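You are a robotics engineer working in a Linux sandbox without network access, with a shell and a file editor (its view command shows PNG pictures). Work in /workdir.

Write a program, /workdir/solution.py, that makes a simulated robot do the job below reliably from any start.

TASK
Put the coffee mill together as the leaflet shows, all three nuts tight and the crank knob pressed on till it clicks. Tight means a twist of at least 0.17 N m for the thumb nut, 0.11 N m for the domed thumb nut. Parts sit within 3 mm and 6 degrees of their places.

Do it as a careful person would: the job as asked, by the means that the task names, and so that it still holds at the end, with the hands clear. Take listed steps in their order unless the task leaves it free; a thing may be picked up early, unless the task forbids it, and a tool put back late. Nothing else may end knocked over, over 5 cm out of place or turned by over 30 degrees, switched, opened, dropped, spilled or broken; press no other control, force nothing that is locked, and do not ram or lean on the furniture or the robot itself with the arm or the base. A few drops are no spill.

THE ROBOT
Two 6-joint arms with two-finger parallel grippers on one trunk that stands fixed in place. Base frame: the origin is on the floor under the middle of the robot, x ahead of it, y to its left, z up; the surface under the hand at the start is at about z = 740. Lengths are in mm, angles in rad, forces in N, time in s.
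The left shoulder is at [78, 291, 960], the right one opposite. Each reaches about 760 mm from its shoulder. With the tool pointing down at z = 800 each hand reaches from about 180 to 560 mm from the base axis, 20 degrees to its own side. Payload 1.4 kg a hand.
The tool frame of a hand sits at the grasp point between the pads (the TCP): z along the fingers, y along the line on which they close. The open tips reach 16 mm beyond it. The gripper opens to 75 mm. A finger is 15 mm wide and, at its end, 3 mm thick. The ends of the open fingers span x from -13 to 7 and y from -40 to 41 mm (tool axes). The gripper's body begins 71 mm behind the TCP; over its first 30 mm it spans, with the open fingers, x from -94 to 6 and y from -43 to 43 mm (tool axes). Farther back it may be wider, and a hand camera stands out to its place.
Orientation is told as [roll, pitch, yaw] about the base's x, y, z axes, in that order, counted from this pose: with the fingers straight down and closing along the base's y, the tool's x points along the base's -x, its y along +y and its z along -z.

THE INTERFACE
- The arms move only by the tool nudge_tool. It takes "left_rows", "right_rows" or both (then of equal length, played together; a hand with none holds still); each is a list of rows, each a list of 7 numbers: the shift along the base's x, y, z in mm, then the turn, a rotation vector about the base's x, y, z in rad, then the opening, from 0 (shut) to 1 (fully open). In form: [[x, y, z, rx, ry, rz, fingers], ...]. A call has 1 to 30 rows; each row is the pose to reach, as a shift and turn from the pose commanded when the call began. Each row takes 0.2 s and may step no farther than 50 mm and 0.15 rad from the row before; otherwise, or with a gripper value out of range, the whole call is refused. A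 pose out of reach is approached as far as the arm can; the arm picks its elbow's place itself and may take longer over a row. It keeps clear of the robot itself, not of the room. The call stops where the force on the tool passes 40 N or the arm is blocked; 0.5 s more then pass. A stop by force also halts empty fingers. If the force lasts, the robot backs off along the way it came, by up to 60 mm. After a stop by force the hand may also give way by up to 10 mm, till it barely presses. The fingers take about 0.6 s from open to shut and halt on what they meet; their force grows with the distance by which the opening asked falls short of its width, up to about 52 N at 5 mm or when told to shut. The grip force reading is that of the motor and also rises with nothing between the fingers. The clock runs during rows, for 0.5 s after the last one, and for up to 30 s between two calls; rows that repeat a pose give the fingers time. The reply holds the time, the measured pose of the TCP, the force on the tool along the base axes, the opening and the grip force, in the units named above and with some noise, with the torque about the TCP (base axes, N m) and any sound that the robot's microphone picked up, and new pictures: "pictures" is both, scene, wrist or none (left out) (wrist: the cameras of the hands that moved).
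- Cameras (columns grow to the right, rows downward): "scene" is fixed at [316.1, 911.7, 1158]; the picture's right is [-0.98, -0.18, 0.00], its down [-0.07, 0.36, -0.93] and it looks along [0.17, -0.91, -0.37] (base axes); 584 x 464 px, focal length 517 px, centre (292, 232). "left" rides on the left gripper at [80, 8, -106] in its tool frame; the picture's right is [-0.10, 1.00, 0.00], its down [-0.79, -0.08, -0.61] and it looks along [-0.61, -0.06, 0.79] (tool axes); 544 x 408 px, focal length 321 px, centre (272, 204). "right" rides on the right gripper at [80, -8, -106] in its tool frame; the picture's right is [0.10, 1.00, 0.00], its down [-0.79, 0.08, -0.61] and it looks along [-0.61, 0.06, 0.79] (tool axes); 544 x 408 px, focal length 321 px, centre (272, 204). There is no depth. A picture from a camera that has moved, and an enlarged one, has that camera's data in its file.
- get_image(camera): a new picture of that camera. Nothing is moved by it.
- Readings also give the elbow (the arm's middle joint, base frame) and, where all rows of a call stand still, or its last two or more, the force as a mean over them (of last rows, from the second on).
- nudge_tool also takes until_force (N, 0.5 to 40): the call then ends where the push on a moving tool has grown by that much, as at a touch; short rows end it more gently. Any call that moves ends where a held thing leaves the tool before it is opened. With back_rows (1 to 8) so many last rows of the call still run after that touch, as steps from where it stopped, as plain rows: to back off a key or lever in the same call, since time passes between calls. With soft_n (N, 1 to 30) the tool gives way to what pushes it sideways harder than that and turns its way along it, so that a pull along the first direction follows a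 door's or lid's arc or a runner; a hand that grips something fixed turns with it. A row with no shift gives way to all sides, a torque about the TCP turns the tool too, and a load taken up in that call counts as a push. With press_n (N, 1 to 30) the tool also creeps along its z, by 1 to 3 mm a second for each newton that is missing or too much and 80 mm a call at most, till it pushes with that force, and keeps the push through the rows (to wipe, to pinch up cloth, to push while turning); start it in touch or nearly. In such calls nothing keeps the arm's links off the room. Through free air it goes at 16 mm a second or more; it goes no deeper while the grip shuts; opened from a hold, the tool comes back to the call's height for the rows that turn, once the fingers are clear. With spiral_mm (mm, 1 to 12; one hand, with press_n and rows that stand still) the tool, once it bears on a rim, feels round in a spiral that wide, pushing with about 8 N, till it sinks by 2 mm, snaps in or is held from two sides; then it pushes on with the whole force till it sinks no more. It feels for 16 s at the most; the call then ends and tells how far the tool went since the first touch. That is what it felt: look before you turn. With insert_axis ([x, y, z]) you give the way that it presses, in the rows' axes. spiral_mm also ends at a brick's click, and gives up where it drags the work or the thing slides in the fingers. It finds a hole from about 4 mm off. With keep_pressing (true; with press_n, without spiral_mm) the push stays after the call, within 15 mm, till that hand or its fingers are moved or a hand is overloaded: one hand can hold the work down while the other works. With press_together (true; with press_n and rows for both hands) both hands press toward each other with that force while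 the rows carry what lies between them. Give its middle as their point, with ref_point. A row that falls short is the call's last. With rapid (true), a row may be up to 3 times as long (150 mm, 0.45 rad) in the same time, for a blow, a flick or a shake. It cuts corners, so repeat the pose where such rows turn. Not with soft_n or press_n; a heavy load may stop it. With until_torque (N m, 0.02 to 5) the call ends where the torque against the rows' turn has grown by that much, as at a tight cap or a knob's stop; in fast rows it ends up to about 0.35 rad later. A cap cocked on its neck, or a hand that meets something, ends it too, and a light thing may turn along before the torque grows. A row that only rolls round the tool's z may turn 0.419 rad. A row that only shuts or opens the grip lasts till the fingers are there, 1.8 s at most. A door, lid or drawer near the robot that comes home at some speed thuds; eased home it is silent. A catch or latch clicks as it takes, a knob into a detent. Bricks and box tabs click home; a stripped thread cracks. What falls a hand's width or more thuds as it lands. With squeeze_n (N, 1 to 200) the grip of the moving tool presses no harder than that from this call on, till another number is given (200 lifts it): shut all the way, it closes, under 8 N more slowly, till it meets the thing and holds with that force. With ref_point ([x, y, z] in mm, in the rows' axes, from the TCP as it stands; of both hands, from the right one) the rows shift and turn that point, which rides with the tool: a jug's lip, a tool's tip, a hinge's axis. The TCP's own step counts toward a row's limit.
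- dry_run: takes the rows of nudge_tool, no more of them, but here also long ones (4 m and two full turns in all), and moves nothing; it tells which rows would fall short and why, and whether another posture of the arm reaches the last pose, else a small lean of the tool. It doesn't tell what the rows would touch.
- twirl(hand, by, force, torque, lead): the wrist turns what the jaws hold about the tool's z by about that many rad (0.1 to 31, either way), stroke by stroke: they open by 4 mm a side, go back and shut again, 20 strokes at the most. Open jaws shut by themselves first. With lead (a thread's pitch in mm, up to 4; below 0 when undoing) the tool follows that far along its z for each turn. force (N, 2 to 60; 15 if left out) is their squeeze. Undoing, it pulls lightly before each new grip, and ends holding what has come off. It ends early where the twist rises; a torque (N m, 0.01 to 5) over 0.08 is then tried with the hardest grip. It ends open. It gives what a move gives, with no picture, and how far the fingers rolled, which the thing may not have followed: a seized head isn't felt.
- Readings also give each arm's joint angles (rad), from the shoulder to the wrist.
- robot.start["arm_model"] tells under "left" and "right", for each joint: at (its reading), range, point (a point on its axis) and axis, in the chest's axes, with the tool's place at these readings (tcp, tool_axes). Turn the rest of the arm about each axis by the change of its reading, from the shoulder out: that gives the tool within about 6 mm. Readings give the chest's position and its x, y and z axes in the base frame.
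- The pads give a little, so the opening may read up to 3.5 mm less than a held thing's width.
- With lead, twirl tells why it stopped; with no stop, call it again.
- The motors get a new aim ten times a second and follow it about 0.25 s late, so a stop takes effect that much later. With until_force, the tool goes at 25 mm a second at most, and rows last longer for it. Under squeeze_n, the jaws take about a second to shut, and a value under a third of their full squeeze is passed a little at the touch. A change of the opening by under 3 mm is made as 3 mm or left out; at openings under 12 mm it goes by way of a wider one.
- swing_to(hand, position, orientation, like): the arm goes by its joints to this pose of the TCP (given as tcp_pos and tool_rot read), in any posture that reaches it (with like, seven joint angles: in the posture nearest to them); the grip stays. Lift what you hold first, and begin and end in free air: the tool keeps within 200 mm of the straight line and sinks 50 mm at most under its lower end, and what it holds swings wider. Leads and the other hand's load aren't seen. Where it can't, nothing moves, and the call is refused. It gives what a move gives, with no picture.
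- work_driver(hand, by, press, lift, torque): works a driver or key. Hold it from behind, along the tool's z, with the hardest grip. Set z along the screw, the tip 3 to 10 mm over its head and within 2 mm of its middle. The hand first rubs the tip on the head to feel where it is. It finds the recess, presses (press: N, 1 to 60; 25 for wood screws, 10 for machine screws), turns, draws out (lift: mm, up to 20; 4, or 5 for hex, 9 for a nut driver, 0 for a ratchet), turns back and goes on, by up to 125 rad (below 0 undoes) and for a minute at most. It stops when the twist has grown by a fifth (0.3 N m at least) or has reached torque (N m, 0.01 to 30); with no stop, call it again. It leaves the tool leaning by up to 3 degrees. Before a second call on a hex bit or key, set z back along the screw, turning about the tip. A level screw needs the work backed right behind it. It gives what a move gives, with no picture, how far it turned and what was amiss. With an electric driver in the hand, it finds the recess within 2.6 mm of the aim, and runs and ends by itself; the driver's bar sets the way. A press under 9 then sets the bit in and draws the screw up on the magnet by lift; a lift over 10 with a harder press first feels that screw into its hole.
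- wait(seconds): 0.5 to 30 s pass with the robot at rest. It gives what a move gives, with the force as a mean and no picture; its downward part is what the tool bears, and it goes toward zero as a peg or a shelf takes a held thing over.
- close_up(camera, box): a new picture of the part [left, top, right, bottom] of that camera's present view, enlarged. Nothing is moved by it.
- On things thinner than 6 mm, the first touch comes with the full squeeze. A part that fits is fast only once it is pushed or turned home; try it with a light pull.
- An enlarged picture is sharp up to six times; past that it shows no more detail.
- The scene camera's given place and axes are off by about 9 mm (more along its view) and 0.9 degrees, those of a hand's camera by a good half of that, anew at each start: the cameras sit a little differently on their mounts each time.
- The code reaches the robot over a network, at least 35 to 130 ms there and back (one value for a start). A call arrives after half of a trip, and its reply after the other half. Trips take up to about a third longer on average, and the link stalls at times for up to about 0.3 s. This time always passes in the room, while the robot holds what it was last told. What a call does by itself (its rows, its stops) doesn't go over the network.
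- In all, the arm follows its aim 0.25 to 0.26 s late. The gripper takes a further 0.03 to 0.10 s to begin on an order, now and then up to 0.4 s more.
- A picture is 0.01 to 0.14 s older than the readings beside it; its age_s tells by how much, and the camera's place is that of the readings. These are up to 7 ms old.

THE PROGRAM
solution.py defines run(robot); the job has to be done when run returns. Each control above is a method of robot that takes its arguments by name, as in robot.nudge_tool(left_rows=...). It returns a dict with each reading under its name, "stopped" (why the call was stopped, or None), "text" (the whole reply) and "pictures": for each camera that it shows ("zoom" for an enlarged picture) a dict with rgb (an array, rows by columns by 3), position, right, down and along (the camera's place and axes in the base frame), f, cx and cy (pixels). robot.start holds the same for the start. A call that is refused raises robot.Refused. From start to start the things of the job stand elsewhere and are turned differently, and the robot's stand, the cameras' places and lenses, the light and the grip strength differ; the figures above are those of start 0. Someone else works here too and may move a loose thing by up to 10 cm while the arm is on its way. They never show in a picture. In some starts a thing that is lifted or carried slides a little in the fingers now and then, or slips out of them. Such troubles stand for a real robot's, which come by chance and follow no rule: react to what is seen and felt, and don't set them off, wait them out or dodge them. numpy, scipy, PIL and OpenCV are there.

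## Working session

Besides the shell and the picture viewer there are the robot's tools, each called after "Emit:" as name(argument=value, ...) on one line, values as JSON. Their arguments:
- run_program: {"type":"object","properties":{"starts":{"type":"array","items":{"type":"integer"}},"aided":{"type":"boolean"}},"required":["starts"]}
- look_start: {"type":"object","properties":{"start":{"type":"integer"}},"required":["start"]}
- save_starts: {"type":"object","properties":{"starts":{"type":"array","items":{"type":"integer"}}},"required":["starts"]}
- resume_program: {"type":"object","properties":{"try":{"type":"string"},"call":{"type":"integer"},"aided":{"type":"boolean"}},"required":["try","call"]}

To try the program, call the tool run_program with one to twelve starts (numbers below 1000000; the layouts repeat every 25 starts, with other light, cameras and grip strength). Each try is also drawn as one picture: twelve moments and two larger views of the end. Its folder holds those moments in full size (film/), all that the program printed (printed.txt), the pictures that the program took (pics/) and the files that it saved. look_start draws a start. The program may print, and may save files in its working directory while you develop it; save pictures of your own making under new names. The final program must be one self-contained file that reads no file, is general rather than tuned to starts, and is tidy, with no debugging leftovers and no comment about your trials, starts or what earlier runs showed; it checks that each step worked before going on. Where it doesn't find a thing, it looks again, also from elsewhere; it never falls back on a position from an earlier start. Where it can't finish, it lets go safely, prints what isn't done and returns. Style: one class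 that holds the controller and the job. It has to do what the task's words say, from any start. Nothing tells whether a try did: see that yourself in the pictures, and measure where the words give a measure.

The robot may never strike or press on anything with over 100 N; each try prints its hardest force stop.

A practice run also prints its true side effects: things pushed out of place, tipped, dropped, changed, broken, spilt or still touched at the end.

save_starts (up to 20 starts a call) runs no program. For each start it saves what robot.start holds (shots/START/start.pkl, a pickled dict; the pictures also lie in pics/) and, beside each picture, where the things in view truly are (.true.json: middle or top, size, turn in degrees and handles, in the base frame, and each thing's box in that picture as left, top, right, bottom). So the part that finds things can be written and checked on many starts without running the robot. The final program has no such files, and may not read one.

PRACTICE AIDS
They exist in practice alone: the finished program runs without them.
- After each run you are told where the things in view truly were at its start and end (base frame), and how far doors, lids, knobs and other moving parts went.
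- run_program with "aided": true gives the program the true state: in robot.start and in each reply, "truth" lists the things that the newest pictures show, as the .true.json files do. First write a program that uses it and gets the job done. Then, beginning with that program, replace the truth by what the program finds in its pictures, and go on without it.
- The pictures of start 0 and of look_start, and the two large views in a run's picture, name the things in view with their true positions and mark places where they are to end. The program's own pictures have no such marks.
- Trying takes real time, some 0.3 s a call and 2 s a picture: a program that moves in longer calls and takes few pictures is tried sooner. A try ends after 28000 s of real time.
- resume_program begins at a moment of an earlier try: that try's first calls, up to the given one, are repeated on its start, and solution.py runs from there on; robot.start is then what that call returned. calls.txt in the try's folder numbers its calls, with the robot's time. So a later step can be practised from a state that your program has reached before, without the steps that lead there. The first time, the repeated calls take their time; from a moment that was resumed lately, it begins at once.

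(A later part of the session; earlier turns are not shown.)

```bash
cd /workdir; cat src/d_core.py src/e_plan.py
```

```text
# ---------------------------------------------------------------- the controller and the job

class Setback(Exception):
    """A step did not work out."""


class DeadEnd(Setback):
    """No way was found to do a step within the present safety margins."""


class MillBuilder:
    def __init__(self, robot):
        self.robot = robot
        self.arms = [self.make_arm(side, sign) for side, sign in (('left', 1), ('right', -1))]
        self.things = {}
        self.seen = []
        self.bench = None
        self.back = math.inf
        self.sites = {}
        self.disturbed = False
        self.setbacks = 0
        self.shyness = 0.0
        self.caution = 1.0
        self.dice = np.random.default_rng(0)
        self.take_readings(robot.start)
        for arm in self.arms:
            arm.aim = arm.readings.copy()
            arm.asked = arm.opening

    def make_arm(self, side, sign):
        start = self.robot.start
        foot = np.add(start['arm_model'][side]['point'][0], start['chest position'])
        return Record(side=side, sign=sign, foot=shift(foot[0], foot[1], start['chest position'][2]),
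                      mount=inverse(tool_pose(start, side)) @ camera_pose(start['pictures'][side]),
                      calibration=CALIBRATION_MEAN.copy(), push=np.zeros(6), doubt=np.full(6, 0.002 ** 2), fingers=None,
                      weight=0.0, sag=np.zeros(6), held=None, grasp=None, grip=None, origin=None, retreat=None)

    # ------------------------------------------------------------ talking to the robot

    def call(self, control, **arguments):
        try:
            reply = getattr(self.robot, control)(**arguments)
        except self.robot.Refused as refusal:
            raise Setback(f'{control} was refused: {refusal}') from None
        self.take_readings(reply)
        return reply

    def take_readings(self, reply):
        for arm in self.arms:
            if f'{arm.side}_tcp_pos' in reply:
                arm.readings = joint_angles(arm.foot, tool_pose(reply, arm.side))[0]
                arm.opening = reply[f'{arm.side}_opening']
                arm.twist = reply[f'{arm.side}_wrist_torque'][2]

    def angles(self, arm):
        return link_angles(arm, arm.readings, arm.push)

    def hand(self, arm, angles=None):
        """The hand's true pose, as far as the calibration knows it."""
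        return joint_frames(true_foot(arm), self.angles(arm) if angles is None else angles)[-1]

    def solve(self, arm, pose):
        return joint_angles(true_foot(arm), pose, arm.calibration[5:11])

    def other(self, arm):
        return self.arms[arm is self.arms[0]]

    # ------------------------------------------------------------ moving

    def drive(self, arm, path, opening=None, touching=False, rest=1, **options):
        """Lead the links through a list of joint angles, allowing for friction and backlash."""
        opening = arm.asked if opening is None else opening
        last, aim, aims = self.angles(arm), arm.aim, []
        origin, push, way = arm.readings.copy(), arm.push.copy(), np.zeros(6)
        expected, pace = arm.readings, 0.0
        for target in path:
            moving = np.abs(target - last) > 2e-4
            back = moving & (np.sign(target - last) == -way)
            origin[back], push[back] = expected[back], way[back]
            way = np.where(moving, np.sign(target - last), way)
            pace = max(0.6 * pace, np.abs(target - last).max())
            last = np.where(moving, target, last)
            expected = np.where(moving, target - arm.calibration[5:11] + way * PLAY, expected)
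            goal = np.where(moving, expected + joint_leads(target, way), aim)
            step = twist_between(joint_frames(arm.foot, aim)[-1], joint_frames(arm.foot, goal)[-1])
            count = 1 + int(max(length(step[:3]) / 46, length(step[3:]) / 0.14) / (3 if options.get('rapid') else 1))
            aims += [aim + (goal - aim) * (i + 1) / count for i in range(count)]
            aim = goal
        aims += aims[-1:] * rest
        for first in range(0, len(aims), 30):
            reply = self.send(arm, aims[first:first + 30], opening, **options)
        moved = arm.readings - origin
        arm.push = np.clip(push + moved / np.maximum(PLAY, 1e-4), -1, 1)
        arm.doubt = arm.doubt + 0.0005 ** 2 + (0.004 * min(1, np.abs(moved[1:5]).max())) ** 2
        if not touching:
            gain = (np.abs(moved) > 0.006) * arm.doubt / (arm.doubt + (0.003 + 0.1 * pace) ** 2)
            arm.aim, arm.doubt = arm.aim + gain * (arm.readings - expected), arm.doubt * (1 - gain)
        return reply

    def sag(self, arm, aim):
        """How far the weight that the hand bears bends each joint."""
        frames = joint_frames(arm.foot, aim)
        middle = carry(frames[-1] @ arm.grasp, arm.held.shape.middle) if arm.held else np.zeros(3)
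        return arm.weight * joint_effects(frames, middle)[2] / STIFFNESS

    def send(self, arm, aims, opening, **options):
        start = joint_frames(arm.foot, arm.aim + arm.sag)[-1]
        rows = [twist_between(start, joint_frames(arm.foot, aim + self.sag(arm, aim))[-1]).tolist()
                + [float(min(opening / 75, 1))] for aim in aims]
        reply = self.call('nudge_tool', **{f'{arm.side}_rows': rows}, **options)
        arm.aim, arm.sag, arm.asked = aims[-1], self.sag(arm, aims[-1]), opening
        if reply['stopped'] or 'out of reach' in reply['text'] or 'would meet' in reply['text']:
            arm.aim, arm.doubt = arm.readings - arm.sag, arm.doubt + 0.015 ** 2
            self.shyness += 9 * ("the robot's body" in reply['text'])
            if reply['stopped'] or len(aims) > 1:
                raise Setback(reply['stopped'] or f'the {arm.side} arm fell short')
        return reply

    def bear(self, arm, weight):
        """Take up or give up a weight; the aim is less sure after that."""
        change, arm.weight = abs(weight - arm.weight), weight
        arm.doubt = arm.doubt + (0.002 + 0.001 * change) ** 2
        self.send(arm, [arm.aim] * (3 if change > 2 else 1), arm.asked)

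    def line(self, arm, start, end, pace):
        """Joint angles along the straight way between two poses of the hand, or None if out of reach."""
        twist = twist_between(start, end)
        count = 1 + int(max(length(twist[:3]) / pace, length(twist[3:]) / 0.1))
        solved = [self.solve(arm, displaced(start, twist * (i + 1) / count)) for i in range(count)]
        return [angles for angles, _ in solved] if min(room for _, room in solved) > -0.01 else None

    def go(self, arm, goal, pace, **options):
        """Move the hand straight to the goal, by `pace` mm a row."""
        path = self.line(arm, self.hand(arm), goal, pace)
        if path is None:
            raise Setback(f'the {arm.side} hand cannot reach its goal')
        return self.drive(arm, path, **options)

    def arrive(self, arm, goal):
        """Go slowly down to a goal nearby; the shoulder alone makes up for what friction leaves of the way."""
        aim = goal
        for trial in range(4):
            self.go(arm, aim, 4)
            for _ in range(2):
                above = (self.hand(arm) - goal)[2, 3]
                if above > 2:
                    step = min(above, 8) / length((goal - arm.foot)[:2, 3])
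                    self.send(arm, [arm.aim + step * SHOULDER] * 2, arm.asked)
            miss = (goal - self.hand(arm))[:3, 3]
            if max(abs(miss[2]) / 2.5, length(miss[:2]) / 3) < 1 + 0.3 * trial:
                return
            aim = shift(*0.5 * miss) @ aim
            self.go(arm, raised(aim, 15), 6)
        raise Setback(f'the {arm.side} hand does not get to its goal')

    def follow(self, arm, poses, **options):
        solved = [self.solve(arm, pose) for pose in poses]
        if min(room for _, room in solved) < -0.01:
            raise Setback(f'the {arm.side} hand cannot reach its goal')
        return self.drive(arm, [angles for angles, _ in solved], **options)

    def grip(self, arm, opening, **options):
        return self.send(arm, [arm.aim], opening, **options)

    # ------------------------------------------------------------ what is known of the things

    def add(self, name, pose):
        kind = name.split()[-1]
        self.things[name] = Record(name=name, kind=kind, shape=SHAPES[kind], pose=pose, host=None, seat=None,
                                   lost=False, fitted=False, done=False, turned=0.0, decoys=[])
        return self.things[name]

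    def put(self, thing, pose, host=None):
        """Note where a thing is, and on what; whatever rides on it goes along."""
        thing.pose, thing.host = pose, host
        thing.seat = inverse(host.pose) @ pose if host else None
        for rider in self.things.values():
            if rider.host is thing:
                self.put(rider, pose @ rider.seat, thing)

    def lose(self, thing):
        thing.lost = self.disturbed = True
        thing.fitted = False
        thing.decoys.append(thing.pose[:2, 3].copy())
        self.put(thing, thing.pose)

    def doubts(self, thing, pose):
        """How often a thing has been missed at this place."""
        return sum(length(pose[:2, 3] - decoy) < 12 for decoy in thing.decoys)

    def parts(self):
        return [self.things[name] for name in FITTINGS]

    def family(self, thing):
        """The thing and all that rides on it."""
        return [thing] + [member for rider in self.things.values() if rider.host is thing
                          for member in self.family(rider)]

    def body(self, thing):
        return [(member.shape, inverse(thing.pose) @ member.pose) for member in self.family(thing)]

    def scenery(self, *left_out):
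        """The (shape, pose) of everything but the families of the given things."""
        for arm in self.arms:
            if arm.held:
                self.put(arm.held, self.hand(arm) @ arm.grasp)
        names = {member.name for thing in left_out for member in self.family(thing)}
        return [(thing.shape, thing.pose) for thing in self.things.values() if thing.name not in names]

    def loose(self):
        """The things that stand on the table by themselves."""
        return [thing for thing in self.things.values()
                if thing.host is None and not any(arm.held is thing for arm in self.arms)]

    # ------------------------------------------------------------ keeping clear

    def cloud(self, *left_out):
        """Points on all things but the given ones."""
        return np.concatenate([np.zeros((1, 3))] + [carry(pose, shape.skin) for shape, pose in self.scenery(*left_out)])

    def partner_cloud(self, arm):
        partner = self.other(arm)
        return carry(self.hand(partner), hand_wires(round(partner.opening), True))

    def leaflet_distance(self, points):
        """The leaflet leans back from just behind the farthest part."""
        return ((self.back - points[:, 0]) * math.cos(25 * DEG) + (points[:, 2] - TABLE) * math.sin(25 * DEG)).min()

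    def clearance(self, arm, pose, opening, cloud):
        """How far the hand stays from the cloud, the table, the leaflet and the robot; -1 where it cannot go."""
        angles, room = self.solve(arm, pose)
        if room < 0.01 + 0.03 * self.caution:
            return -1.0
        hulls, wires = hand_hulls(round(opening)), hand_wires(round(opening), False)
        read = joint_frames(arm.foot, angles - arm.calibration[5:11])[-1]
        body = math.inf if read[0, 3] > 420 else -4 * self.caution + min(
            body_distance(carry(read, wires)) - 5, body_distance(carry(read, [(87, 9 * arm.sign, -124)])) - 21)
        if body < self.shyness:
            return -1.0
        corners = np.concatenate([hull.corners for hull in hulls])
        outer = carry(pose, corners)
        bulk = outer[corners[:, 2] < -30]
        return min(hull_distance(hulls, carry(inverse(pose), within(cloud, outer, AMPLE))), bulk[:, 2].min() - TABLE,
                   self.leaflet_distance(bulk), body - self.shyness)

    def load_clearance(self, arm, pose, tree):
        """How far the held thing stays from the points of the tree and from the rest; -1 if it leans too far."""
        if arm.held is None:
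            return AMPLE
        pose = pose @ arm.grasp
        if arm.held.kind == 'case' and lean_of(pose) > 12 * DEG:
            return -1.0
        skin = np.concatenate([carry(pose @ place, shape.skin[::3]) for shape, place in self.body(arm.held)])
        return min(tree.query(skin, distance_upper_bound=AMPLE)[0].min(), skin[:, 2].min() - TABLE,
                   body_distance(skin), self.leaflet_distance(skin), AMPLE)

    def routes(self, arm, start, goal, aside, gap):
        """Ways between two sets of joint angles, the lowest first: up, across and down.

        Each step up may stray by `aside` mm, to where the gap to the things about is widest.
        """
        def climb(angles):
            path = [angles]
            for _ in range(13):
                pose = self.hand(arm, path[-1])
                steps = [self.solve(arm, shift(x, y, 15) @ pose)
                         for x, y in itertools.product((0, -aside, aside) if aside else [0], repeat=2)]
                steps = [step for step, room in steps if room > 0.03]
                if not steps:
                    break
                path.append(max(steps, key=gap))
            return path

        def between(a, b):
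            return list(np.linspace(a, b, 2 + int(np.abs(b - a).max() / 0.04)))[1:]

        ups, downs = climb(start), climb(goal)
        options = [(up + down + 60 * swing, up, down, swing) for swing in (0, 0.12, 0.25, 0.4)
                   for up, down in itertools.product((0, 3, 6, 9, 13), repeat=2)]
        for _, up, down, swing in sorted(options):
            first, last = ups[:up + 1], downs[down::-1]
            a, b = first[-1] - swing * SHOULDER, last[0] - swing * SHOULDER
            yield first + between(first[-1], a) + between(a, b) + between(b, last[0]) + last[1:]
            straight = None if swing else self.line(arm, self.hand(arm, a), self.hand(arm, b), 15)
            if straight:
                yield first + straight + last[1:]

    def travel(self, arm, goal, opening=None, **options):
        """Move the hand, with what it holds, to the goal by a way that keeps clear of everything."""
        opening = arm.asked if opening is None else opening
        width = arm.opening if arm.held else opening
        cloud = np.r_[self.cloud(*[arm.held] if arm.held else []), self.partner_cloud(arm)]
        tree = cKDTree(cloud)
        start, (end, _) = self.angles(arm), self.solve(arm, goal)
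        known = {}

        def free(angles):
            key = angles.round(3).tobytes()
            if key not in known:
                pose = self.hand(arm, angles)
                known[key] = pose[:3, 3], min(self.clearance(arm, pose, width, cloud),
                                              self.load_clearance(arm, pose, tree))
            return known[key]

        def safe(angles, margin):
            position, room = free(angles)
            return room >= min(margin, *[max(min(gap, 0), gap - 2) + 0.2 * max(0.0, length(position - place) - 30)
                                         for place, gap in (free(start), free(end))])

        for margin, aside in itertools.product((22, 12, 2 + 4 * self.caution), (0, 10)) if free(end)[1] >= 0 else ():
            for path in self.routes(arm, start, end, aside, lambda angles: free(angles)[1]):
                if all(safe(angles, margin) for angles in path[::4] + path):
                    return self.drive(arm, self.thinned(arm, path), opening, **options)
        raise DeadEnd(f'no clear way for the {arm.side} hand')

    def thinned(self, arm, path):
        """As few of the path's steps as keep the hand's pace moderate."""
        kept, last = [], self.hand(arm, path[0])
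        for angles in path[1:-1]:
            pose = self.hand(arm, angles)
            step = twist_between(last, pose)
            if length(step[:3]) > 22 or length(step[3:]) > 0.075:
                kept.append(angles)
                last = pose
        last = kept[-1] if kept else path[0]
        return kept + [last + (path[-1] - last) * share for share in (0.55, 0.85, 1)]

    def park(self, arm):
        place = shift(240, 430 * arm.sign, 985) @ pointing(0.5 * arm.sign, 0.1)
        if length(self.hand(arm)[:3, 3] - place[:3, 3]) > 40:
            self.travel(arm, place)
```

```bash
cd /workdir; cat src/f_find.py; cat src/dev.py
```

```text
    # ------------------------------------------------------------ looking

    def look(self, arm, picture=None):
        """A view from the hand's camera: of the given picture, or of a new one."""
        picture = picture or self.call('get_image', camera=arm.side)['pictures'][arm.side]
        arm.readings = joint_angles(arm.foot, camera_pose(picture) @ inverse(arm.mount))[0]
        view = make_view(picture, self.hand(arm) @ camera_mount(arm), self.hand(arm), arm.opening)
        view.arm, view.readings, view.push, view.slop = arm, arm.readings.copy(), arm.push.copy(), np.zeros(6)
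        return view

    def showing(self, arm, thing, hand, opening):
        """The camera's view, and the edge points of a thing that it would show, with the hand at a pose."""
        lens = make_view(self.robot.start['pictures'][arm.side], hand @ camera_mount(arm), hand, opening)
        others = self.scenery(thing)
        return lens, outline(lens, self.body(thing), thing.pose, others, spacing=2)

    def look_at(self, arm, thing, margin):
        """A view enlarged to what should show of a thing, with a margin (mm); None if little should show."""
        lens, edge = self.showing(arm, thing, self.hand(arm), arm.opening)
        if len(edge.pixels) < 10:
            return None
        low, high = edge.pixels.min(0) - margin * edge.scale, edge.pixels.max(0) + margin * edge.scale
        half = lens.size / 2 * np.clip(((high - low) / lens.size).max(), 0.2, 1)
        middle = np.clip((low + high) / 2, half, lens.size - half)
        window = [int(v) for v in (*(middle - half), *(middle + half))]
        return self.look(arm, self.call('close_up', camera=arm.side, box=window)['pictures']['zoom'])

    def match(self, view, thing, radius, spread, widths=(4, 3, 2, 0.8), starts=24):
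        """Fit a thing with its riders to the view, within `radius` mm of where it is thought to be."""
        others, body = self.scenery(thing), self.body(thing)
        return refine(view, body, seek(view, body, thing.pose, radius, others), spread, others, widths, thing.pose, starts)

    def sight(self, arm, thing, radius=10, spread=None):
        """The pose at which a close look shows a thing, or None."""
        view = self.look_at(arm, thing, radius + 2)
        if view is None:
            return None
        if arm.held and arm.held.kind == 'hopper':
            spread = HIDDEN_CASE
        fit = self.match(view, thing, radius, spread or DOUBTS.get(thing.kind, (6, 6, 1.5, 0.01, 0.01, 0.05)))
        return fit.pose if fit.support > 0.45 else None

    def sight_among(self, arm, thing, poses, spread):
        """The pose at which a look shows a part that can slide or swing through the given poses, or None."""
        view = self.look_at(arm, thing, max(length(carry(pose, thing.shape.middle) - carry(thing.pose, thing.shape.middle))
                                            for pose in poses) + 10)
        if view is None:
            return None
        others, body = self.scenery(thing), self.body(thing)
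        fits = [refine(view, body, pose, spread, others, (3,)) for pose in poses]
        fits.sort(key=lambda fit: -(fit.support - 0.3) * math.sqrt(fit.count))
        fits = [refine(view, body, fit.pose, spread, others, (3, 2, 0.8), starts=24) for fit in fits[:3]]
        fit = max(fits, key=lambda fit: (fit.support - 0.3) * math.sqrt(fit.count))
        return fit.pose if fit.support > 0.5 else None

    def locate(self, arm, thing, radius=10):
        """Correct a thing's place by a close look; it is lost if it is not there."""
        pose = self.sight(arm, thing, radius)
        if pose is None:
            self.lose(thing)
            raise Setback(f'the {thing.name} is not where it was')
        thing.lost = False
        self.put(thing, pose, thing.host)

    def check_turn(self, arm, thing):
        """See that the hopper's holes, or the crank's ends, lie as they are thought to."""
        view, others = self.look_at(arm, thing, 5), self.scenery(thing)
        poses = look_alikes(thing.kind, thing.pose)[:2]
        marks = [holes_seen([view], pose, others) / 4 if thing.kind == 'hopper'
                 else refine(view, self.body(thing), pose, DOUBTS['crank'], others).support for pose in poses]
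        if marks[1] > marks[0] + 0.05:
            self.put(thing, poses[1])
            raise Setback(f'the {thing.name} lies the other way round')

    def sight_held(self, arm):
        """See how the thing lies between the fingers, in which it may have slid or tipped."""
        thing = arm.held
        body, others = self.body(thing), self.scenery(thing)
        tip = 0.015 if thing.kind == 'spindle' else 0.07
        spread = 4, 4, 2.5, tip, tip, 0.06 if thing.kind in ('case', 'drawer', 'spindle', 'hopper', 'crank') else 1e-3
        view = self.look_at(arm, thing, 9)
        fits = [(self.match(view, thing, 6, spread), 0.0)] if view else []
        if view and fits[0][0].support < 0.8:
            fits += [(refine(view, body, view.tool @ turn(axis, angle) @ arm.grasp, spread, others, (4, 2, 0.8),
                             thing.pose, 24), 0.015) for axis in (0, 1) for angle in (-tip, tip)]
        if all(fit.support < 0.55 for fit, _ in fits):
            view = self.look_at(arm, thing, 35)
            fits += [(refine(view, body, raised(view.tool @ turn(1, angle) @ arm.grasp, -drop), spread, others,
                             (4, 2, 0.8), starts=24), 0.1)
                     for drop in range(0, 37, 4) for angle in (-0.15, 0, 0.15) if view]
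        fits = [(fit.support - handicap, fit.pose) for fit, handicap in fits if fit.support - handicap > 0.45]
        if not fits:
            raise Setback(f'the {thing.name} does not show in the hand as it should')
        arm.grasp = inverse(self.hand(arm)) @ max(fits, key=lambda fit: fit[0])[1]

    def review(self, arm):
        """Check that the things in the hand camera's view are still where they were."""
        view = self.look(arm)
        for thing in self.loose():
            if not thing.lost and not self.doubts(thing, thing.pose):
                fit = self.match(view, thing, 6, (5, 5, 3, 0.02, 0.02, 0.05), (3, 2), 1)
                if fit.count >= 25 and fit.support < 0.35:
                    self.lose(thing)
        if self.disturbed:
            raise Setback('something has been moved')

    # ------------------------------------------------------------ taking stock

    def tour(self, arm, offset=0.0):
        """Views of the table from a round of places."""
        with contextlib.suppress(Setback):
            self.park(self.other(arm))
        views = []
        for bearing, radius, yaw, pitch, opening in VIEWPOINTS[arm.side]:
            place = standing(*arm.foot[:2, 3], 990, (bearing + offset) * DEG) @ shift(radius)
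            try:
                self.travel(arm, place @ pointing(yaw * DEG, pitch * DEG), opening, rest=2)
            except Setback:
                continue
            views.append(self.look(arm))
        return views

    def survey(self):
        """Calibrate the arms and find all things."""
        views = [self.look(arm, self.robot.start['pictures'][arm.side]) for arm in self.arms]
        for arm in self.arms:
            views += self.tour(arm)
        self.take_stock(views)
        self.widen_bench()
        self.disturbed = any(thing.lost for thing in self.loose())

    def widen_bench(self):
        """Note the stretch of table that things have been found on, and how far back it goes."""
        self.seen += [carry(thing.pose, thing.shape.outline)[:, :2] for thing in self.loose() if not thing.lost]
        hull = ConvexHull(np.concatenate(self.seen))
        self.bench, self.back = hull.equations, hull.max_bound[0] + 10

    def search(self):
        """Look over the table, from other places each time, for the lost things; else they may be on their block."""
        views, offset = [], self.dice.uniform(-15, 15)
        lost = [thing for thing in self.loose() if thing.lost and thing.kind in LOOKS]
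        for arm in sorted(self.arms, key=lambda arm: -arm.sign * sum(thing.pose[1, 3] for thing in lost)):
            if any(thing.lost for thing in lost):
                views += self.tour(arm, offset)
                for thing in lost:
                    if thing.lost:
                        self.find(thing, views)
        for name, seat in ON_THE_BLOCK.items():
            if self.things[name].lost:
                self.put(self.things[name], self.things['block'].pose @ seat, self.things['block'])
        self.widen_bench()
        self.disturbed = False

    def take_stock(self, views):
        for arm in self.arms:
            arm.fingers = fit_mount([view for view in views if view.arm is arm and view.opening > 15], arm.mount)
            arm.calibration[11:] = arm.fingers.twist
        self.calibrate(views, [])
        self.calibrate(views, [sighting for kind in ('lid', 'hopper', 'ring', 'wheel', 'drawer')
                               for sighting in self.landmark(kind, views)])
        for names, radius in ((('lid', 'hopper', 'case', 'drawer', 'ring', 'wheel'), 15),
                              (('rack', 'block', 'knob', 'first nut', 'second nut', 'bush', 'crank', 'dome'), 5)):
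            for name in names:
                thing = self.add(name, shift(z=-1e3))
                if name == 'block':
                    for rider, seat in ON_THE_BLOCK.items():
                        self.put(self.add(rider, thing.pose), thing.pose @ seat, thing)
                self.find(thing, views)
            fits = [(view, thing, self.match(view, thing, radius, (8, 8, 4, 0.02, 0.02, 0.05), (4, 2.5, 1.5), 1))
                    for view in views for thing in self.loose() if not thing.lost and thing.kind != 'rack']
            self.calibrate(views, [found for found in fits if found[2].support > 0.7 and found[2].count > 20])
            for thing in self.loose():
                self.put(thing, thing.pose)

    def landmark(self, kind, views):
        """Sightings of one thing in single views, which need no calibration."""
        fits = []
        for view in views:
            score, pose = vote([view], kind, count=1)[0]
            fit = refine(view, alone(SHAPES[kind]), pose, (15, 15, 15, 0.05, 0.05, 0.08), widths=(5, 3, 2))
            if score > 0.45 and fit.support > 0.72:
                fits.append((view, fit))
        groups = [[(view, fit) for view, fit in fits if length((fit.pose - centre.pose)[:2, 3]) < 75]
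                  for _, centre in fits]
        group = max(groups, key=lambda group: sum(fit.support for _, fit in group), default=[])
        mark = Record(kind='lid' if kind == 'hopper' else kind)
        for _, fit in group:
            mark.pose = standing(*fit.pose[:2, 3], TABLE, yaw_of(fit.pose))
        return [(view, mark, fit) for view, fit in group]

    def find(self, thing, views):
        """Put a thing where the views show it best; it counts as lost while that is in doubt."""
        others = self.scenery(thing, *[other for other in self.things.values() if other.lost])
        body, hopper = self.body(thing), self.things.get('hopper')
        top = hopper if hopper and hopper.host is thing else thing
        height = (top.pose - thing.pose)[2, 3]
        company = [other.pose[:2, 3] for other in self.loose()
                   if other is not thing and other.kind in GRIPS and not other.lost]
        places = []
        for score, pose in vote(views, top.kind, others, z=TABLE + height):
            apart = min(length(pose[:2, 3] - place) for place in company) if len(company) > 4 else 0
            places.append((score - 0.1 * self.doubts(thing, pose) - np.clip(apart - 140, 0, 150) / 500,
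                           raised(pose, -height)))
        rated = []
        for score, pose in places:
            for option in look_alikes(thing.kind, pose) if score > max(rival for rival, _ in places) - 0.15 else ():
                fits = [refine(view, body, option, (3, 3, 1.5, 0.01, 0.01, 0.04), others, (4,)) for view in views]
                support = sum(fit.support * fit.count for fit in fits) / (10 + sum(fit.count for fit in fits))
                if thing.kind == 'case':
                    support += 0.6 * (opening_seen(views, option, others) if len(body) == 1
                                      else math.cos(yaw_of(option) - yaw_of(thing.pose)) / 4)
                if thing.kind == 'hopper':
                    support += 0.1 * holes_seen(views, option, others)
                rated.append((score + support, option))
        score, pose = max(rated, key=lambda option: option[0])
        rivals = [rival for rival, option in rated
                  if length(carry(option, thing.shape.middle) - carry(pose, thing.shape.middle)) > 30]
        self.put(thing, pose)
        thing.lost = score < LOOKS[thing.kind][2] or thing.kind in GRIPS and thing.kind != 'nut' and max(
            rivals, default=0) > score - 0.08
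        return rated

    def calibrate(self, views, sightings):
        """Adjust the arms' calibrations and the things' places until the (view, thing, fit) sightings agree."""
        things = list(dict.fromkeys(thing for _, thing, _ in sightings))
        columns, size = {}, 0
        for group, count in ((self.arms, 17), (things, 3), (views, 6)):
            for item in group:
                columns[item], size = np.arange(size, size + count), size + count
        measured = []
        for view, thing, fit in sightings:
            axes = both_axes(view.camera[:3, :3])
            measured.append((view, thing, inverse(view.camera) @ fit.pose,
                             loosened(axes.T @ fit.information @ axes, (0.25, 0.25, 0.8, 0.003, 0.003, 0.002))))

        def frames_of(view):
            return joint_frames(true_foot(view.arm), link_angles(view.arm, view.readings, view.push) + view.slop)

        def hold(index, stiffness, miss):
            normal[np.ix_(index, index)] += stiffness
            pull[index] -= stiffness @ miss

        for tolerance in (1e5, 3000, 300, 30, 12, 12):
            normal, pull = np.eye(size) * 1e-6, np.zeros(size)
            for arm in self.arms:
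                hold(columns[arm], np.diag(CALIBRATION_SPREAD ** -2), arm.calibration - CALIBRATION_MEAN)
                hold(columns[arm][11:], arm.fingers.information, arm.calibration[11:] - arm.fingers.twist)
            for view in views:
                hold(columns[view], np.eye(6) / 0.0017 ** 2, view.slop)
            for view, thing, relative, information in measured:
                frames = frames_of(view)
                camera = frames[-1] @ camera_mount(view.arm)
                seen, axes = camera @ relative, both_axes(camera[:3, :3])
                is_round = not LOOKS[thing.kind][1]
                miss = twist_between(standing(*thing.pose[:3, 3], yaw_of(seen)) if is_round else thing.pose, seen)
                joints = joint_effects(frames, seen[:3, 3])
                effects = np.c_[rigid_effects(frames[0][:3, 3], np.eye(3), seen[:3, 3])[:, :5], joints,
                                rigid_effects(camera[:3, 3], frames[-1][:3, :3], seen[:3, 3]),
                                -np.eye(6)[:, [0, 1, 5]] * (1, 1, not is_round), joints]
                weight = axes @ information @ axes.T
                weight /= 1 + miss @ weight @ miss / tolerance
                index = np.r_[columns[view.arm], columns[thing], columns[view]]
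                normal[np.ix_(index, index)] += effects.T @ weight @ effects
                pull[index] -= effects.T @ weight @ miss
            step = np.linalg.solve(normal, pull)
            for arm in self.arms:
                arm.calibration = arm.calibration + step[columns[arm]]
            for view in views:
                view.slop = view.slop + step[columns[view]]
            for thing in things:
                x, y, yaw = step[columns[thing]]
                thing.pose = displaced(thing.pose, np.array([x, y, 0, 0, 0, yaw]))
        for view in views:
            view.tool = frames_of(view)[-1]
            view.camera = view.tool @ camera_mount(view.arm)


# ================= dev harness =================
import pickle, time, os, re, traceback
import sys, types
sys.modules['devmod']=types.ModuleType('devmod'); sys.modules['devmod'].Record=Record; Record.__module__='devmod'
np.set_printoptions(precision=1,suppress=True,linewidth=190)
TN={'coffee mill case':'case','mill drawer':'drawer','grinding ring':'ring','spindle':'spindle','hopper':'hopper','hopper lid':'lid','bush':'bush','setting wheel':'wheel','crank':'crank','washer':'washer','thumb nut':'nut','domed thumb nut':'dome','crank knob':'knob'}
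def tpose(t):
    T=standing(*t['centre'][:2],t['foot_top_z'][0],t['yaw']*DEG)
    return T@shift(-41.6,0,0) if t['name']=='crank' else T
def ps(T): return f"({T[0,3]:.1f},{T[1,3]:.1f},{T[2,3]:.1f} y{yaw_of(T)/DEG:.1f} t{T[0,2]/DEG:.1f},{T[1,2]/DEG:.1f})"
def hs(T): return f"({T[0,3]:.0f},{T[1,3]:.0f},{T[2,3]:.0f} y{math.atan2(-T[0,1],T[1,1])/DEG:.0f} p{math.acos(min(1,-T[2,2]))/DEG:.0f})"
def drawn(view,items,others=()):
    im=view.rgb[...,::-1].copy()
    for p in outline(view,items,np.eye(4),others,7).pixels: cv2.circle(im,(int(p[0]*16-8),int(p[1]*16-8)),12,(0,255,0),-1,cv2.LINE_AA,4)
    return im
def packed(p): return {**p,'rgb':cv2.imencode('.png',np.asarray(p['rgb']))[1]}
LOG=[None]
class Dev(MillBuilder):
    n=0; t=0; depth=0; quiet=False
    def __init__(s,robot):
        s.truth={}; super().__init__(robot); s.note(robot.start); s.cpu=time.process_time()
    def log(s,*a):
        if LOG[0] is None: LOG[0]=open('log.txt','a')
        print(f'[{s.n} {s.t:.0f}s]'+' '*s.depth,*a,file=LOG[0],flush=True)
    def note(s,r):
        seen={}
        for t in r.get('truth') or ():
            if t['name'] in TN: seen.setdefault(TN[t['name']],{})[tuple(t['centre'])]=t
        for k,v in seen.items(): s.truth[k]=(s.n,list(v.values()))
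    def tr(s,name):
        n,l=s.truth.get(name.split()[-1],(0,[]))
        return f'T@{s.n-n}'+''.join(f"({t['centre'][0]:.0f},{t['centre'][1]:.0f},{t['foot_top_z'][0]:.0f} y{t['yaw']:.0f} t{t['tilt']:.0f})" for t in l)
    def call(s,control,**a):
        try: r=super().call(control,**a)
        except Setback as e: s.log('REFUSED',e); raise
        s.n+=1; s.t=r.get('time_s',s.t); s.last={k:v for k,v in r.items() if k!='pictures'}; s.note(r)
        extra=[l for l in r['text'].split('\n') if not re.match(r'(left|right)_|time_s|chest|(left|right) joints allow|truth|stops so far',l) and l.strip()] if control not in('close_up','get_image','dry_run') else []
        if r.get('stopped') or extra: s.log('!!',control,r.get('stopped'),str(extra)[:300])
        return r
    def save(s,tag):
        d={k:v for k,v in vars(s).items() if k!='robot'}; st=getattr(s,'start0',None) or s.robot.start
        d['start0']={'pictures':{k:{**p,'rgb':np.zeros_like(p['rgb'])} for k,p in st['pictures'].items()}}
        pickle.dump(d,open(f'ck_{s.n:04d}_{tag}.pkl','wb'))
    @classmethod
    def load(c,robot,fn):
        s=c.__new__(c); s.caution=1.0; vars(s).update(pickle.load(open(fn,'rb')))
        class R:
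            start=s.start0
            def __getattr__(self,k): return getattr(robot,k)
        s.robot=R(); return s
    def sight_among(s,arm,thing,poses,spread):
        p=super().sight_among(arm,thing,poses,spread)
        s.log('scan',arm.side[0],thing.name,p is not None and (ps(p),(inverse(thing.host.pose)@p)[:3,3]),s.tr(thing.name))
        if s.lastview is not None: cv2.imwrite(f'v{s.n:04d}_scan_{thing.kind}.jpg',drawn(s.lastview,[(sh,(thing.pose if p is None else p)@q) for sh,q in s.body(thing)],s.scenery(thing)),[1,80])
        s.lastview=None; return p
    def look_at(s,*a):
        v=super().look_at(*a); Dev.lastview=v; vars(s).pop('lastview',None); return v
    def match(s,view,thing,radius,spread,widths=(4,3,2,.8),starts=24):
        f=super().match(view,thing,radius,spread,widths,starts)
        if len(widths)==4:
            d=twist_between(thing.pose,f.pose)*[1,1,1,57,57,57]
            s.log('see',view.arm.side[0],thing.name+('*' if view.arm.held is thing else ''),f'{f.support:.2f}/{f.count}','d',d,ps(f.pose),s.tr(thing.name))
            cv2.imwrite(f'v{s.n:04d}_{thing.kind}.jpg',drawn(view,[(sh,f.pose@p) for sh,p in s.body(thing)],s.scenery(thing)),[1,80])
        elif len(widths)==2 and f.count>=20 and f.support<.5:
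            s.log('review',thing.name,f'{f.support:.2f}/{f.count}',ps(thing.pose),s.tr(thing.name))
            cv2.imwrite(f'v{s.n:04d}_review_{thing.kind}.jpg',drawn(view,s.scenery()),[1,80])
        return f
    def find(s,t,views):
        r=super().find(t,views); s.log('find',t.name,'/'.join(f'{x*100:.0f}' for x in sorted([x[0] for x in r],reverse=True)[:3]),'LOST' if t.lost else '',ps(t.pose),s.tr(t.name)); return r
    def take_stock(s,views):
        s.keep(views,'survey'); super().take_stock(views)
    def keep(s,views,tag):
        st=s.robot.start
        pickle.dump(dict(start={**{k:v for k,v in st.items() if k!='pictures'},'pictures':{k:packed(p) for k,p in st['pictures'].items()}},truth=[t for n,l in s.truth.values() for t in l]+(st.get('truth') or []),
            log=[dict(side=v.arm.side,pic=packed(v.picture),push=v.push,opening=v.opening) for v in views]),open(tag+'.pkl','wb'))
    def look(s,arm,picture=None):
        picture=picture or s.call('get_image',camera=arm.side)['pictures'][arm.side]
        v=super().look(arm,picture); v.picture=picture; return v
    def attempt(s,thing,step):
        s.save(thing.name.replace(' ','')); s.log('=====',thing.name,f'cpu {time.process_time()-s.cpu:.0f}')
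        def logged(t):
            try: return step(t)
            except Setback as e: s.log('SETBACK',thing.name,e,'<',' '.join(f.name for f in traceback.extract_tb(e.__traceback__)[1:] if f.name!='wrapper')); raise
            except Exception: s.log('CRASH',traceback.format_exc()); raise
        return super().attempt(thing,logged)
    def follow(s,arm,poses,**k):
        r=super().follow(arm,poses,**k)
        if k.get('rapid') and k.get('touching'): s.log('stroke',f'Tz {arm.twist} op {arm.opening}',hs(s.hand(arm)))
        return r
    def arrive(s,arm,goal):
        send=s.send
        def logged(a,aims,o,**k):
            r=send(a,aims,o,**k); s.log('arrive',len(aims),(goal-s.hand(arm))[:3,3]); return r
        s.send=logged
        try: super().arrive(arm,goal)
        finally: del s.send
    def withdraw(s,arm):
        if not(arm.held and arm.retreat is not None): return super().withdraw(arm)
        goal=s.solve(arm,arm.retreat)[0]; super().withdraw(arm); w=arm.weight; arm.weight=1; p=s.sag(arm,arm.aim); arm.weight=w
        s.log('weigh',arm.held.kind,w,'miss',(goal-s.angles(arm))*1e3,'perN',p*1e3)
    def sight_held(s,arm):
        super().sight_held(arm); s.scenery(); s.log('held',ps(arm.held.pose))
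    def offset(s,arm,pose):
        o=super().offset(arm,pose)
        if getattr(s,'lastoff',None)!=s.n: s.log('at',o)
        s.lastoff=s.n; return o
    def grip(s,arm,opening,**k):
        r=super().grip(arm,opening,**k)
        if opening==0 and k.get('squeeze_n')!=30: s.log('grip',arm.side[0],k,arm.opening,hs(s.hand(arm)))
        return r
    def scene(s,p,r=110):
        c=s.robot.start['pictures']['scene']; Y=np.array([c['right'],c['down'],c['along']])@(np.array(p)-c['position']); u,v=Y[:2]/Y[2]*c['f']+[c['cx'],c['cy']]; w=r*c['f']/Y[2]
        s.call('close_up',camera='scene',box=[int(max(0,u-w*1.26)),int(max(0,v-w)),int(min(584,u+w*1.26)),int(min(464,v+w))])
def traced(name,show=None,result=None):
    def wrapper(s,*a,**k):
        if show: s.log(name,show(s,*a,**k))
        s.depth+=1
        try: r=getattr(MillBuilder,name)(s,*a,**k)
        finally: s.depth-=1
        if result: s.log(name,'->',result(r))
        return r
    setattr(Dev,name,wrapper)
traced('pick',lambda s,arm,t,g:f'{arm.side} {t.name} {hs(t.pose@g.pose)}')
traced('set_down',lambda s,arm,p,h=None:ps(p))
traced('let_go',lambda s,arm,*a:hs(s.hand(arm)))
traced('relay',lambda s,t:t.name)
traced('search',lambda s:[t.name for t in s.things.values() if t.lost])
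traced('choose_site',None,ps); traced('choose_dock',None,ps)
traced('slide_on',lambda s,arm,m,w,t:f'{w} {hs(s.hand(arm))}',str); traced('lower',lambda s,*a:'',str)
traced('caught',None,str); traced('unshifted',None,str); traced('rise',None,lambda r:r and round(r,1)); traced('sight_drawer',None,lambda r:round(r,1)); traced('free_arc',None,lambda r:np.array(r)/DEG)
for name in('shut_drawer','tighten','take_crank','press_knob','confirm','tidy_up','put_drawer_in'): traced(name,lambda s,*a:'')
```

```bash
cd /workdir; cat src/g_carry.py
```

```text
    # ------------------------------------------------------------ choosing grasps and places

    def ease(self, arm, pose, opening, cloud):
        """How well a pose of the hand suits the arm, keeps off the cloud and sees the table; -inf if it will not do."""
        angles, room = self.solve(arm, pose)
        low, spot, eye = pose[2, 3] < 850, np.r_[pose[:2, 3], TABLE + 5], carry(pose, arm.mount[:3, 3])
        blind = low and behind_platform(spot, eye)
        if room < 0.03 + 0.04 * self.caution or blind and self.caution > 0.3:
            return -math.inf
        gap = self.clearance(arm, pose, opening, cloud)
        if gap < 1 + 3 * self.caution:
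            return -math.inf
        return min(gap, 12) + 20 * min(room, 0.3) - abs(angles[5]) - 6 * (blind or low and crosses(spot, eye, cloud))

    def judge(self, thing, cloud):
        """A function that rates each arm with each grasp for a list of the thing's poses, on top of earlier ratings."""
        grasps, known = GRIPS[thing.kind].grasps, {}

        def worst(arm, grasp, poses):
            least = math.inf
            for pose in poses:
                hand = pose @ grasp.pose
                key = arm.side, (hand.round(2) + 0.0).tobytes()
                if key not in known:
                    known[key] = self.ease(arm, hand, grasp.opening, cloud)
                least = min(least, known[key])
                if least == -math.inf:
                    break
            return least - grasp.handicap / 2

        def rate(poses, earlier=0.0):
            ratings = np.zeros((2, len(grasps))) + earlier
            for side, index in zip(*np.nonzero(ratings > -math.inf)):
                ratings[side, index] += worst(self.arms[side], grasps[index], poses)
            return ratings

        return rate

    def choose(self, scores):
        """The index of the best score, or None; after setbacks, good scores take turns."""
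        scores = np.asarray(scores)
        scores = scores + self.dice.normal(size=scores.shape) * (min(self.setbacks, 2) + 5 * (1 - self.caution))
        return np.unravel_index(scores.argmax(), scores.shape) if scores.max() > -math.inf else None

    def foreseen(self, name, site):
        """Points on all that will be about when a part is due, if the case stands at the site by then."""
        earlier = [self.things[other] for other in list(FITTINGS)[:list(FITTINGS).index(name)]]
        return np.concatenate([self.cloud(self.things[name], *earlier)]
                              + [carry(site @ FITTINGS[other.name].seat, other.shape.skin) for other in earlier])

    def prospects(self, thing, site):
        """The ratings for taking a part when it is due, and those for then fitting it in each of its turns."""
        judge = self.judge(thing, self.foreseen(thing.name, site))
        taking = judge(lift_from(upright(thing.pose)))
        return taking, np.array([judge(way, taking) for way in ways_in(thing.name, site)])

    def giving(self, thing, site, cloud):
        """The ratings for fitting a part, by one of its good grasps, to a case at the site."""
        judge, good = self.judge(thing, cloud), np.where(GRIPS[thing.kind].good, 0, -math.inf)
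        return np.max([judge(way, good) for way in ways_in(thing.name, site)], 0)

    def site_for(self, thing):
        """Where the case will stand when the part is due."""
        return self.sites.get('dock' if thing.name == 'drawer' else 'site', upright(self.things['case'].pose))

    def free_places(self, thing):
        """For each of the free spots out of the case's way, the handiest first, a thing's poses there."""
        shape, tree = thing.shape, cKDTree(self.cloud(thing)[:, :2])
        turns = np.array([turn(2, yaw) @ shift(*-shape.middle[:2]) for yaw in FITTINGS['case'].turns])
        spots = level_grid(WHOLE_TABLE, TABLE, 12).reshape(-1, 3)
        inner = min((shape.high - shape.low)[:2]) / 2
        spots = spots[(self.on_bench(spots) > 0) & (tree.query(spots[:, :2])[0] > inner + 12)]
        rims = spots[:, None, None] + [carry(pose, shape.outline) for pose in turns]
        gaps = np.where((self.on_bench(rims) > -25) & (rims[..., 0] > 182) & (rims[..., 0] < self.back - 10),
                        tree.query(rims[..., :2])[0], 0)
        for name, zone in (('dock', DOCK_ZONE[:1] if thing.name == 'drawer' else DOCK_ZONE), ('site', SITE_ZONE)):
            if name in self.sites and not (name == 'site' and thing.name == 'drawer'):
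                gaps[in_zone(zone, self.sites[name], rims, 4)] = 0
        gaps = gaps.min(2)
        reach = np.linalg.norm((spots - self.arms[0].foot[:3, 3])[:, :2], axis=1)
        costs = (np.maximum(reach - 400, 0) + 0.3 * np.linalg.norm(spots - thing.pose[:3, 3], axis=1)
                 - 4 * np.minimum(gaps.max(1), 45))
        kept, roomy = [], gaps > 7 + 7 * self.caution
        for index in np.argsort(costs):
            if roomy[index].any() and all(length(spots[index] - spot) > 30 for spot in kept):
                kept.append(spots[index])
                yield shift(*spots[index]) @ turns[roomy[index]]

    def on_bench(self, points):
        """How far inside the stretch of table that the parts were found on the points lie."""
        return -(points[..., :2] @ self.bench[:, :2].T + self.bench[:, 2]).max(-1)

    def easiest(self, arm, ways, opening, cloud):
        """The index of the best of several ways, each a list of hand poses; early ones are preferred."""
        index = self.choose([min(self.ease(arm, pose, opening, cloud) for pose in way) - 0.25 * rank
                             for rank, way in enumerate(ways)])
        return index and index[0]

    # ------------------------------------------------------------ carrying

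    def holding(self, arm, pose):
        """The hand's pose that puts the held thing at this one."""
        return pose @ inverse(arm.grasp)

    def withdraw(self, arm):
        """Leave a tight place by the way that was noted on going in."""
        if arm.retreat is not None:
            retreat, arm.retreat = arm.retreat, None
            self.go(arm, retreat, 8)

    def grips(self, arm, width):
        return max(1.5, width - 6) < arm.opening < width + 4

    def vantage(self, arm, thing, hover, opening):
        """The hand's pose over a thing, turned about it as far as is needed for the camera to see it."""
        middle, cloud = standing(*thing.pose[:3, 3]), self.cloud()
        for angle, height in itertools.product((0, 30, -30, 60, -60, 90, -90, 135, -135, 180), (0, 50)):
            pose = raised(middle @ turn(2, angle * DEG) @ inverse(middle) @ hover, height)
            if ((angle == height == 0 or self.ease(arm, pose, opening, cloud) > -math.inf)
                    and len(self.showing(arm, thing, pose, opening)[1].pixels) > 35):
                return pose
        return hover

    def pick(self, arm, thing, grasp):
        hover = raised(upright(thing.pose) @ grasp.pose, 45)
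        vantage = self.vantage(arm, thing, hover, grasp.opening)
        self.park(self.other(arm))
        self.travel(arm, vantage, grasp.opening)
        self.review(arm)
        self.locate(arm, thing)
        if thing.kind in ('hopper', 'crank') and thing.host is None:
            self.check_turn(arm, thing)
        pose = upright(thing.pose)
        goal = raised(pose @ grasp.pose, 0 if thing.host else max(0.0, 0.5 - GRIPS[thing.kind].tip))
        if not np.allclose(vantage, hover):
            self.travel(arm, raised(goal, 45))
        arm.retreat = raised(goal, 45)
        self.go(arm, raised(goal, 20), 8)
        self.arrive(arm, goal)
        self.grip(arm, 0, squeeze_n=8)
        self.grip(arm, 0, squeeze_n=200)
        if not self.grips(arm, grasp.width):
            self.grip(arm, grasp.opening)
            raise Setback(f'the fingers missed the {thing.name}')
        arm.held, arm.grip, arm.origin = thing, grasp, (pose, thing.host)
        arm.grasp = inverse(self.hand(arm)) @ pose
        arm.retreat = shift(max(0.0, 180 - carry(pose, thing.shape.outline)[:, 0].min())) @ arm.retreat
        self.bear(arm, sum(WEIGHTS.get(member.kind, 0.1) for member in self.family(thing)))
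        self.withdraw(arm)
        self.sight_held(arm)

    def let_go(self, arm, pose, host=None, lift=45):
        """Open the fingers on a thing that now stands at this pose, and lift the hand off it."""
        self.bear(arm, 0.0)
        thing, arm.held, arm.retreat = arm.held, None, raised(self.hand(arm), lift)
        self.put(thing, pose, host)
        self.grip(arm, arm.grip.opening)
        self.withdraw(arm)

    def set_down(self, arm, pose, host=None):
        thing = arm.held
        self.travel(arm, self.holding(arm, raised(pose, 40)))
        with contextlib.suppress(Setback):
            self.sight_held(arm)
        arm.retreat = self.hand(arm)
        if thing.kind != 'spindle':
            self.go(arm, self.holding(arm, raised(pose, 8)), 8)
            self.go(arm, self.holding(arm, raised(pose, -4 if thing.kind == 'case' else -2)), 3, touching=True)
        elif not self.lower(arm, pose, 0.0):
            raise Setback('the spindle does not go back into its block')
        self.let_go(arm, pose, host)
        if len(self.showing(arm, thing, self.hand(arm), arm.opening)[1].pixels) > 35:
            self.locate(arm, thing)

    def plan_relay(self, thing):
        """The arm, the grasp and a free spot from which a part can then be fitted with a steep hand; or None."""
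        rule, site = GRIPS[thing.kind], self.site_for(thing)
        cloud = self.foreseen(thing.name, site)
        now, later = self.judge(thing, self.cloud(thing)), self.judge(thing, cloud)
        taking, onward = now(lift_from(upright(thing.pose))), self.giving(thing, site, cloud)
        options = []
        for tried, poses in enumerate(self.free_places(thing)):
            if len(options) == 4 or options and tried > 10:
                break
            if any(scores.max() > -math.inf and length((poses[0] - arm.foot)[:2, 3]) < 620
                   for arm, scores in zip(self.arms, taking)):
                seconds = [later(lift_from(pose), onward).max() for pose in poses]
                scores = np.array([now(lift_from(pose), taking + second) for pose, second in zip(poses, seconds)])
                index = self.choose(scores)
                if index:
                    options.append((scores[index] - 1.5 * len(options), poses[index[0]], *index[1:]))
        if options:
            _, pose, side, grasp = max(options, key=lambda option: option[0])
            return self.arms[side], rule.grasps[grasp], pose

    def relay(self, thing):
        plan = self.plan_relay(thing)
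        if plan is None:
            raise DeadEnd(f'neither hand can take the {thing.name} to a free spot')
        arm, grasp, pose = plan
        self.pick(arm, thing, grasp)
        self.set_down(arm, pose)

    def fetch(self, thing):
        """Pick a part up so that it can be fitted; returns the arm and the part's turn on its seat."""
        rule = GRIPS[thing.kind]
        for relayed in (False, True):
            scores = self.prospects(thing, upright(self.things['case'].pose))[1] - awkwardness(thing.name)
            if relayed or thing.host or self.setbacks % 2 or scores[..., rule.good].max() > -math.inf:
                index = self.choose(scores)
                if index:
                    self.pick(self.arms[index[1]], thing, rule.grasps[index[2]])
                    return self.arms[index[1]], FITTINGS[thing.name].turns[index[0]]
            if relayed or thing.host:
                raise DeadEnd(f'neither hand can take the {thing.name} to its seat')
            self.relay(thing)

    # ------------------------------------------------------------ standing the case where both hands can work

    def in_the_way(self, pose, zone):
        return [thing for thing in self.loose() if thing.name != 'case'
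                and in_zone(zone, pose, carry(thing.pose, thing.shape.outline)).any()]

    def movable(self):
        """The names of the loose parts that a hand can take as things are."""
        return {thing.name for thing in self.loose() if thing.kind in GRIPS
                and self.judge(thing, self.cloud(thing))(lift_from(upright(thing.pose))).max() > -math.inf}

    def rank_places(self, places, zone, movable, cleared=()):
        """Of the (cost, pose) places, those that the case could get, by their cost with the clearing added."""
        ranked = []
        for cost, pose in places:
            if pose is self.things['case'].pose or (self.on_bench(pose[:3, 3]) > 25
                                                    and carry(pose, SHAPES['case'].outline)[:, 0].max() < self.back):
                things = self.in_the_way(pose, zone)
                if zone is DOCK_ZONE:
                    things = [thing for thing in things
                              if thing.name != 'drawer' or thing in self.in_the_way(pose, zone[:1])]
                if all(thing.name in movable for thing in things):
                    cost += sum(0.7 + (thing.shape.reach / 45) ** 2 for thing in things if thing.name not in cleared)
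                    ranked.append((cost + 0.3 * self.setbacks * self.dice.random(), pose))
        return [upright(pose) for _, pose in sorted(ranked, key=lambda place: place[0])]

    def case_move(self, start, goal, zone):
        """The ratings for carrying the case between two poses, once the zone at the goal is cleared."""
        case = self.things['case']
        if self.same_place(start, goal):
            return np.zeros(1)
        judge = self.judge(case, self.cloud(case, *self.in_the_way(goal, zone)))
        return judge([raised(start, 60), raised(start, 5), raised(goal, 60), raised(goal, 5)])

    def same_place(self, a, b):
        return length((a - b)[:2, 3]) < 6 and abs(wrapped(yaw_of(a) - yaw_of(b))) < 3 * DEG

    def site_flaws(self, site, movable, enough):
        """How many steps could not be done with the case at the site; the count stops once it is enough."""
        case, seat = self.things['case'], FITTINGS['drawer'].seat
        cloud = np.r_[self.cloud(*self.parts()), carry(site, case.shape.skin)]
        end = crank_end(site @ FITTINGS['crank'].seat @ turn(1, 6 * DEG))
        flaws = 2 * sum(self.easiest(self.arms[1], [[end @ pose, end @ pose @ shift(z=-50)] for pose in poses],
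                                     opening, cloud) is None for poses, opening in ((CRANK_CAGES, 50), (KNOB_PINCHES, 70)))
        flaws += (0.5 if self.drawer_gap() < DRAWER_SHUT else 9) * (self.push_for(site @ seat, np.eye(4), cloud) is None)
        flaws += self.giving(self.things['crank'], site, cloud).max() == -math.inf
        if flaws < enough and self.things['drawer'].host:
            flaws += 9 * (self.case_move(upright(case.pose), site, SITE_ZONE).max() == -math.inf)
        for thing in self.parts():
            if flaws < enough and thing.name not in movable | {'case', 'drawer'} and not thing.lost:
                taking, giving = self.prospects(thing, site)
                flaws += (giving if thing.host else taking).max() == -math.inf
        return flaws

    def choose_site(self, movable):
        """A pose for the case at which the left hand reaches the spindle's top and the right hand the crank."""
        case = self.things['case']

        def strain(pose):
            left, right = (length((pose - arm.foot)[:2, 3]) for arm in self.arms)
            return max((left - 335) / 42, (right - 520) / 60, abs(wrapped(yaw_of(pose) + 110 * DEG)) / 0.55, 0)

        poses = [standing(x, y, TABLE, yaw * DEG) for x in range(320, 441, 12) for y in range(50, 221, 12)
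                 for yaw in range(-134, -85, 8)]
        places = [(strain(pose) ** 2 + (pose is not case.pose), pose) for pose in poses + [case.pose]
                  if strain(pose) < 1]
        tried, best, least = [], None, 9
        for site in self.rank_places(places, SITE_ZONE, movable):
            if least and len(tried) < 25 and all(
                    length(twist_between(site, other) * (1, 1, 1, 0, 0, 120)) > 25 for other in tried):
                tried.append(site)
                flaws = self.site_flaws(site, movable, least)
                if flaws < least:
                    best, least = site, flaws
        if best is None:
            raise DeadEnd('there is no place for the case that both hands reach')
        return best

    def choose_dock(self, site, movable):
        """A pose for the case, on its way to the site, at which the drawer can be put in."""
        case, drawer = self.things['case'], self.things['drawer']
        places = [(0, case.pose), (0.2, site)] + [
            (1.2 + length((x, y)) / 200, standing(*near[:2, 3] + (x, y), TABLE, yaw * DEG))
            for near in (case.pose, site) for x in range(-60, 61, 20) for y in range(-60, 61, 20)
            for yaw in range(0, 360, 15)]
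        cleared = {thing.name for thing in self.in_the_way(site, SITE_ZONE)} - {'drawer'}
        for dock in self.rank_places(places, DOCK_ZONE, movable, cleared):
            cloud = np.r_[self.cloud(case, drawer, *self.in_the_way(dock, DOCK_ZONE)), carry(dock, case.shape.skin)]
            if (self.giving(drawer, dock, cloud).max() > -math.inf
                    and self.push_for(dock @ FITTINGS['drawer'].seat, DRAWER_END, cloud)
                    and self.case_move(upright(case.pose), dock, DOCK_ZONE).max() > -math.inf
                    and self.case_move(dock, site, SITE_ZONE).max() > -math.inf and self.drawer_reaches(dock, site)):
                return dock
        raise DeadEnd('there is no place for the case with room for the drawer')

    def drawer_reaches(self, dock, site):
        """Whether the drawer can be brought to a case at the dock, if need be by way of a free spot."""
        case, drawer = self.things['case'], self.things['drawer']
        self.sites = {'site': site, 'dock': dock}
        if drawer in self.in_the_way(dock, DOCK_ZONE[:1]):
            return self.plan_relay(drawer) is not None
        now, case.pose = case.pose, dock
        reaches = (self.prospects(drawer, dock)[1][..., GRIPS['drawer'].good].max() > -math.inf
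                   or self.plan_relay(drawer) is not None)
        case.pose = now
        return reaches

    def stand_case(self, goal, zone, things):
        """Put the given things out of the way, and the case at the goal."""
        case = self.things['case']
        for thing in things:
            self.relay(thing)
        if not self.same_place(case.pose, goal):
            index = self.choose(self.case_move(upright(case.pose), goal, zone))
            if index is None:
                raise DeadEnd('neither hand can carry the case')
            self.pick(self.arms[index[0]], case, GRIPS['case'].grasps[index[1]])
            self.set_down(self.arms[index[0]], goal)

    def dock_case(self):
        movable = self.movable()
        site = self.choose_site(movable)
        dock = self.choose_dock(site, movable)
        under = self.in_the_way(dock, DOCK_ZONE[:1])
        self.stand_case(dock, DOCK_ZONE, [thing for thing in self.in_the_way(dock, DOCK_ZONE)
                                          if thing.name != 'drawer' or thing in under])

    def settle_case(self):
        """Stand the case at its site, having moved the parts that would be under it or hard to get at."""
        movable = self.movable()
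        site = self.choose_site(movable)
        self.sites = {'site': site}
        near = self.in_the_way(site, SITE_ZONE)
        self.stand_case(site, SITE_ZONE, [
            thing for thing in self.loose() if thing in near or thing.name in movable - {'case'}
            and self.judge(thing, self.foreseen(thing.name, site))(lift_from(upright(thing.pose))).max() == -math.inf])
        self.sites = {}
```

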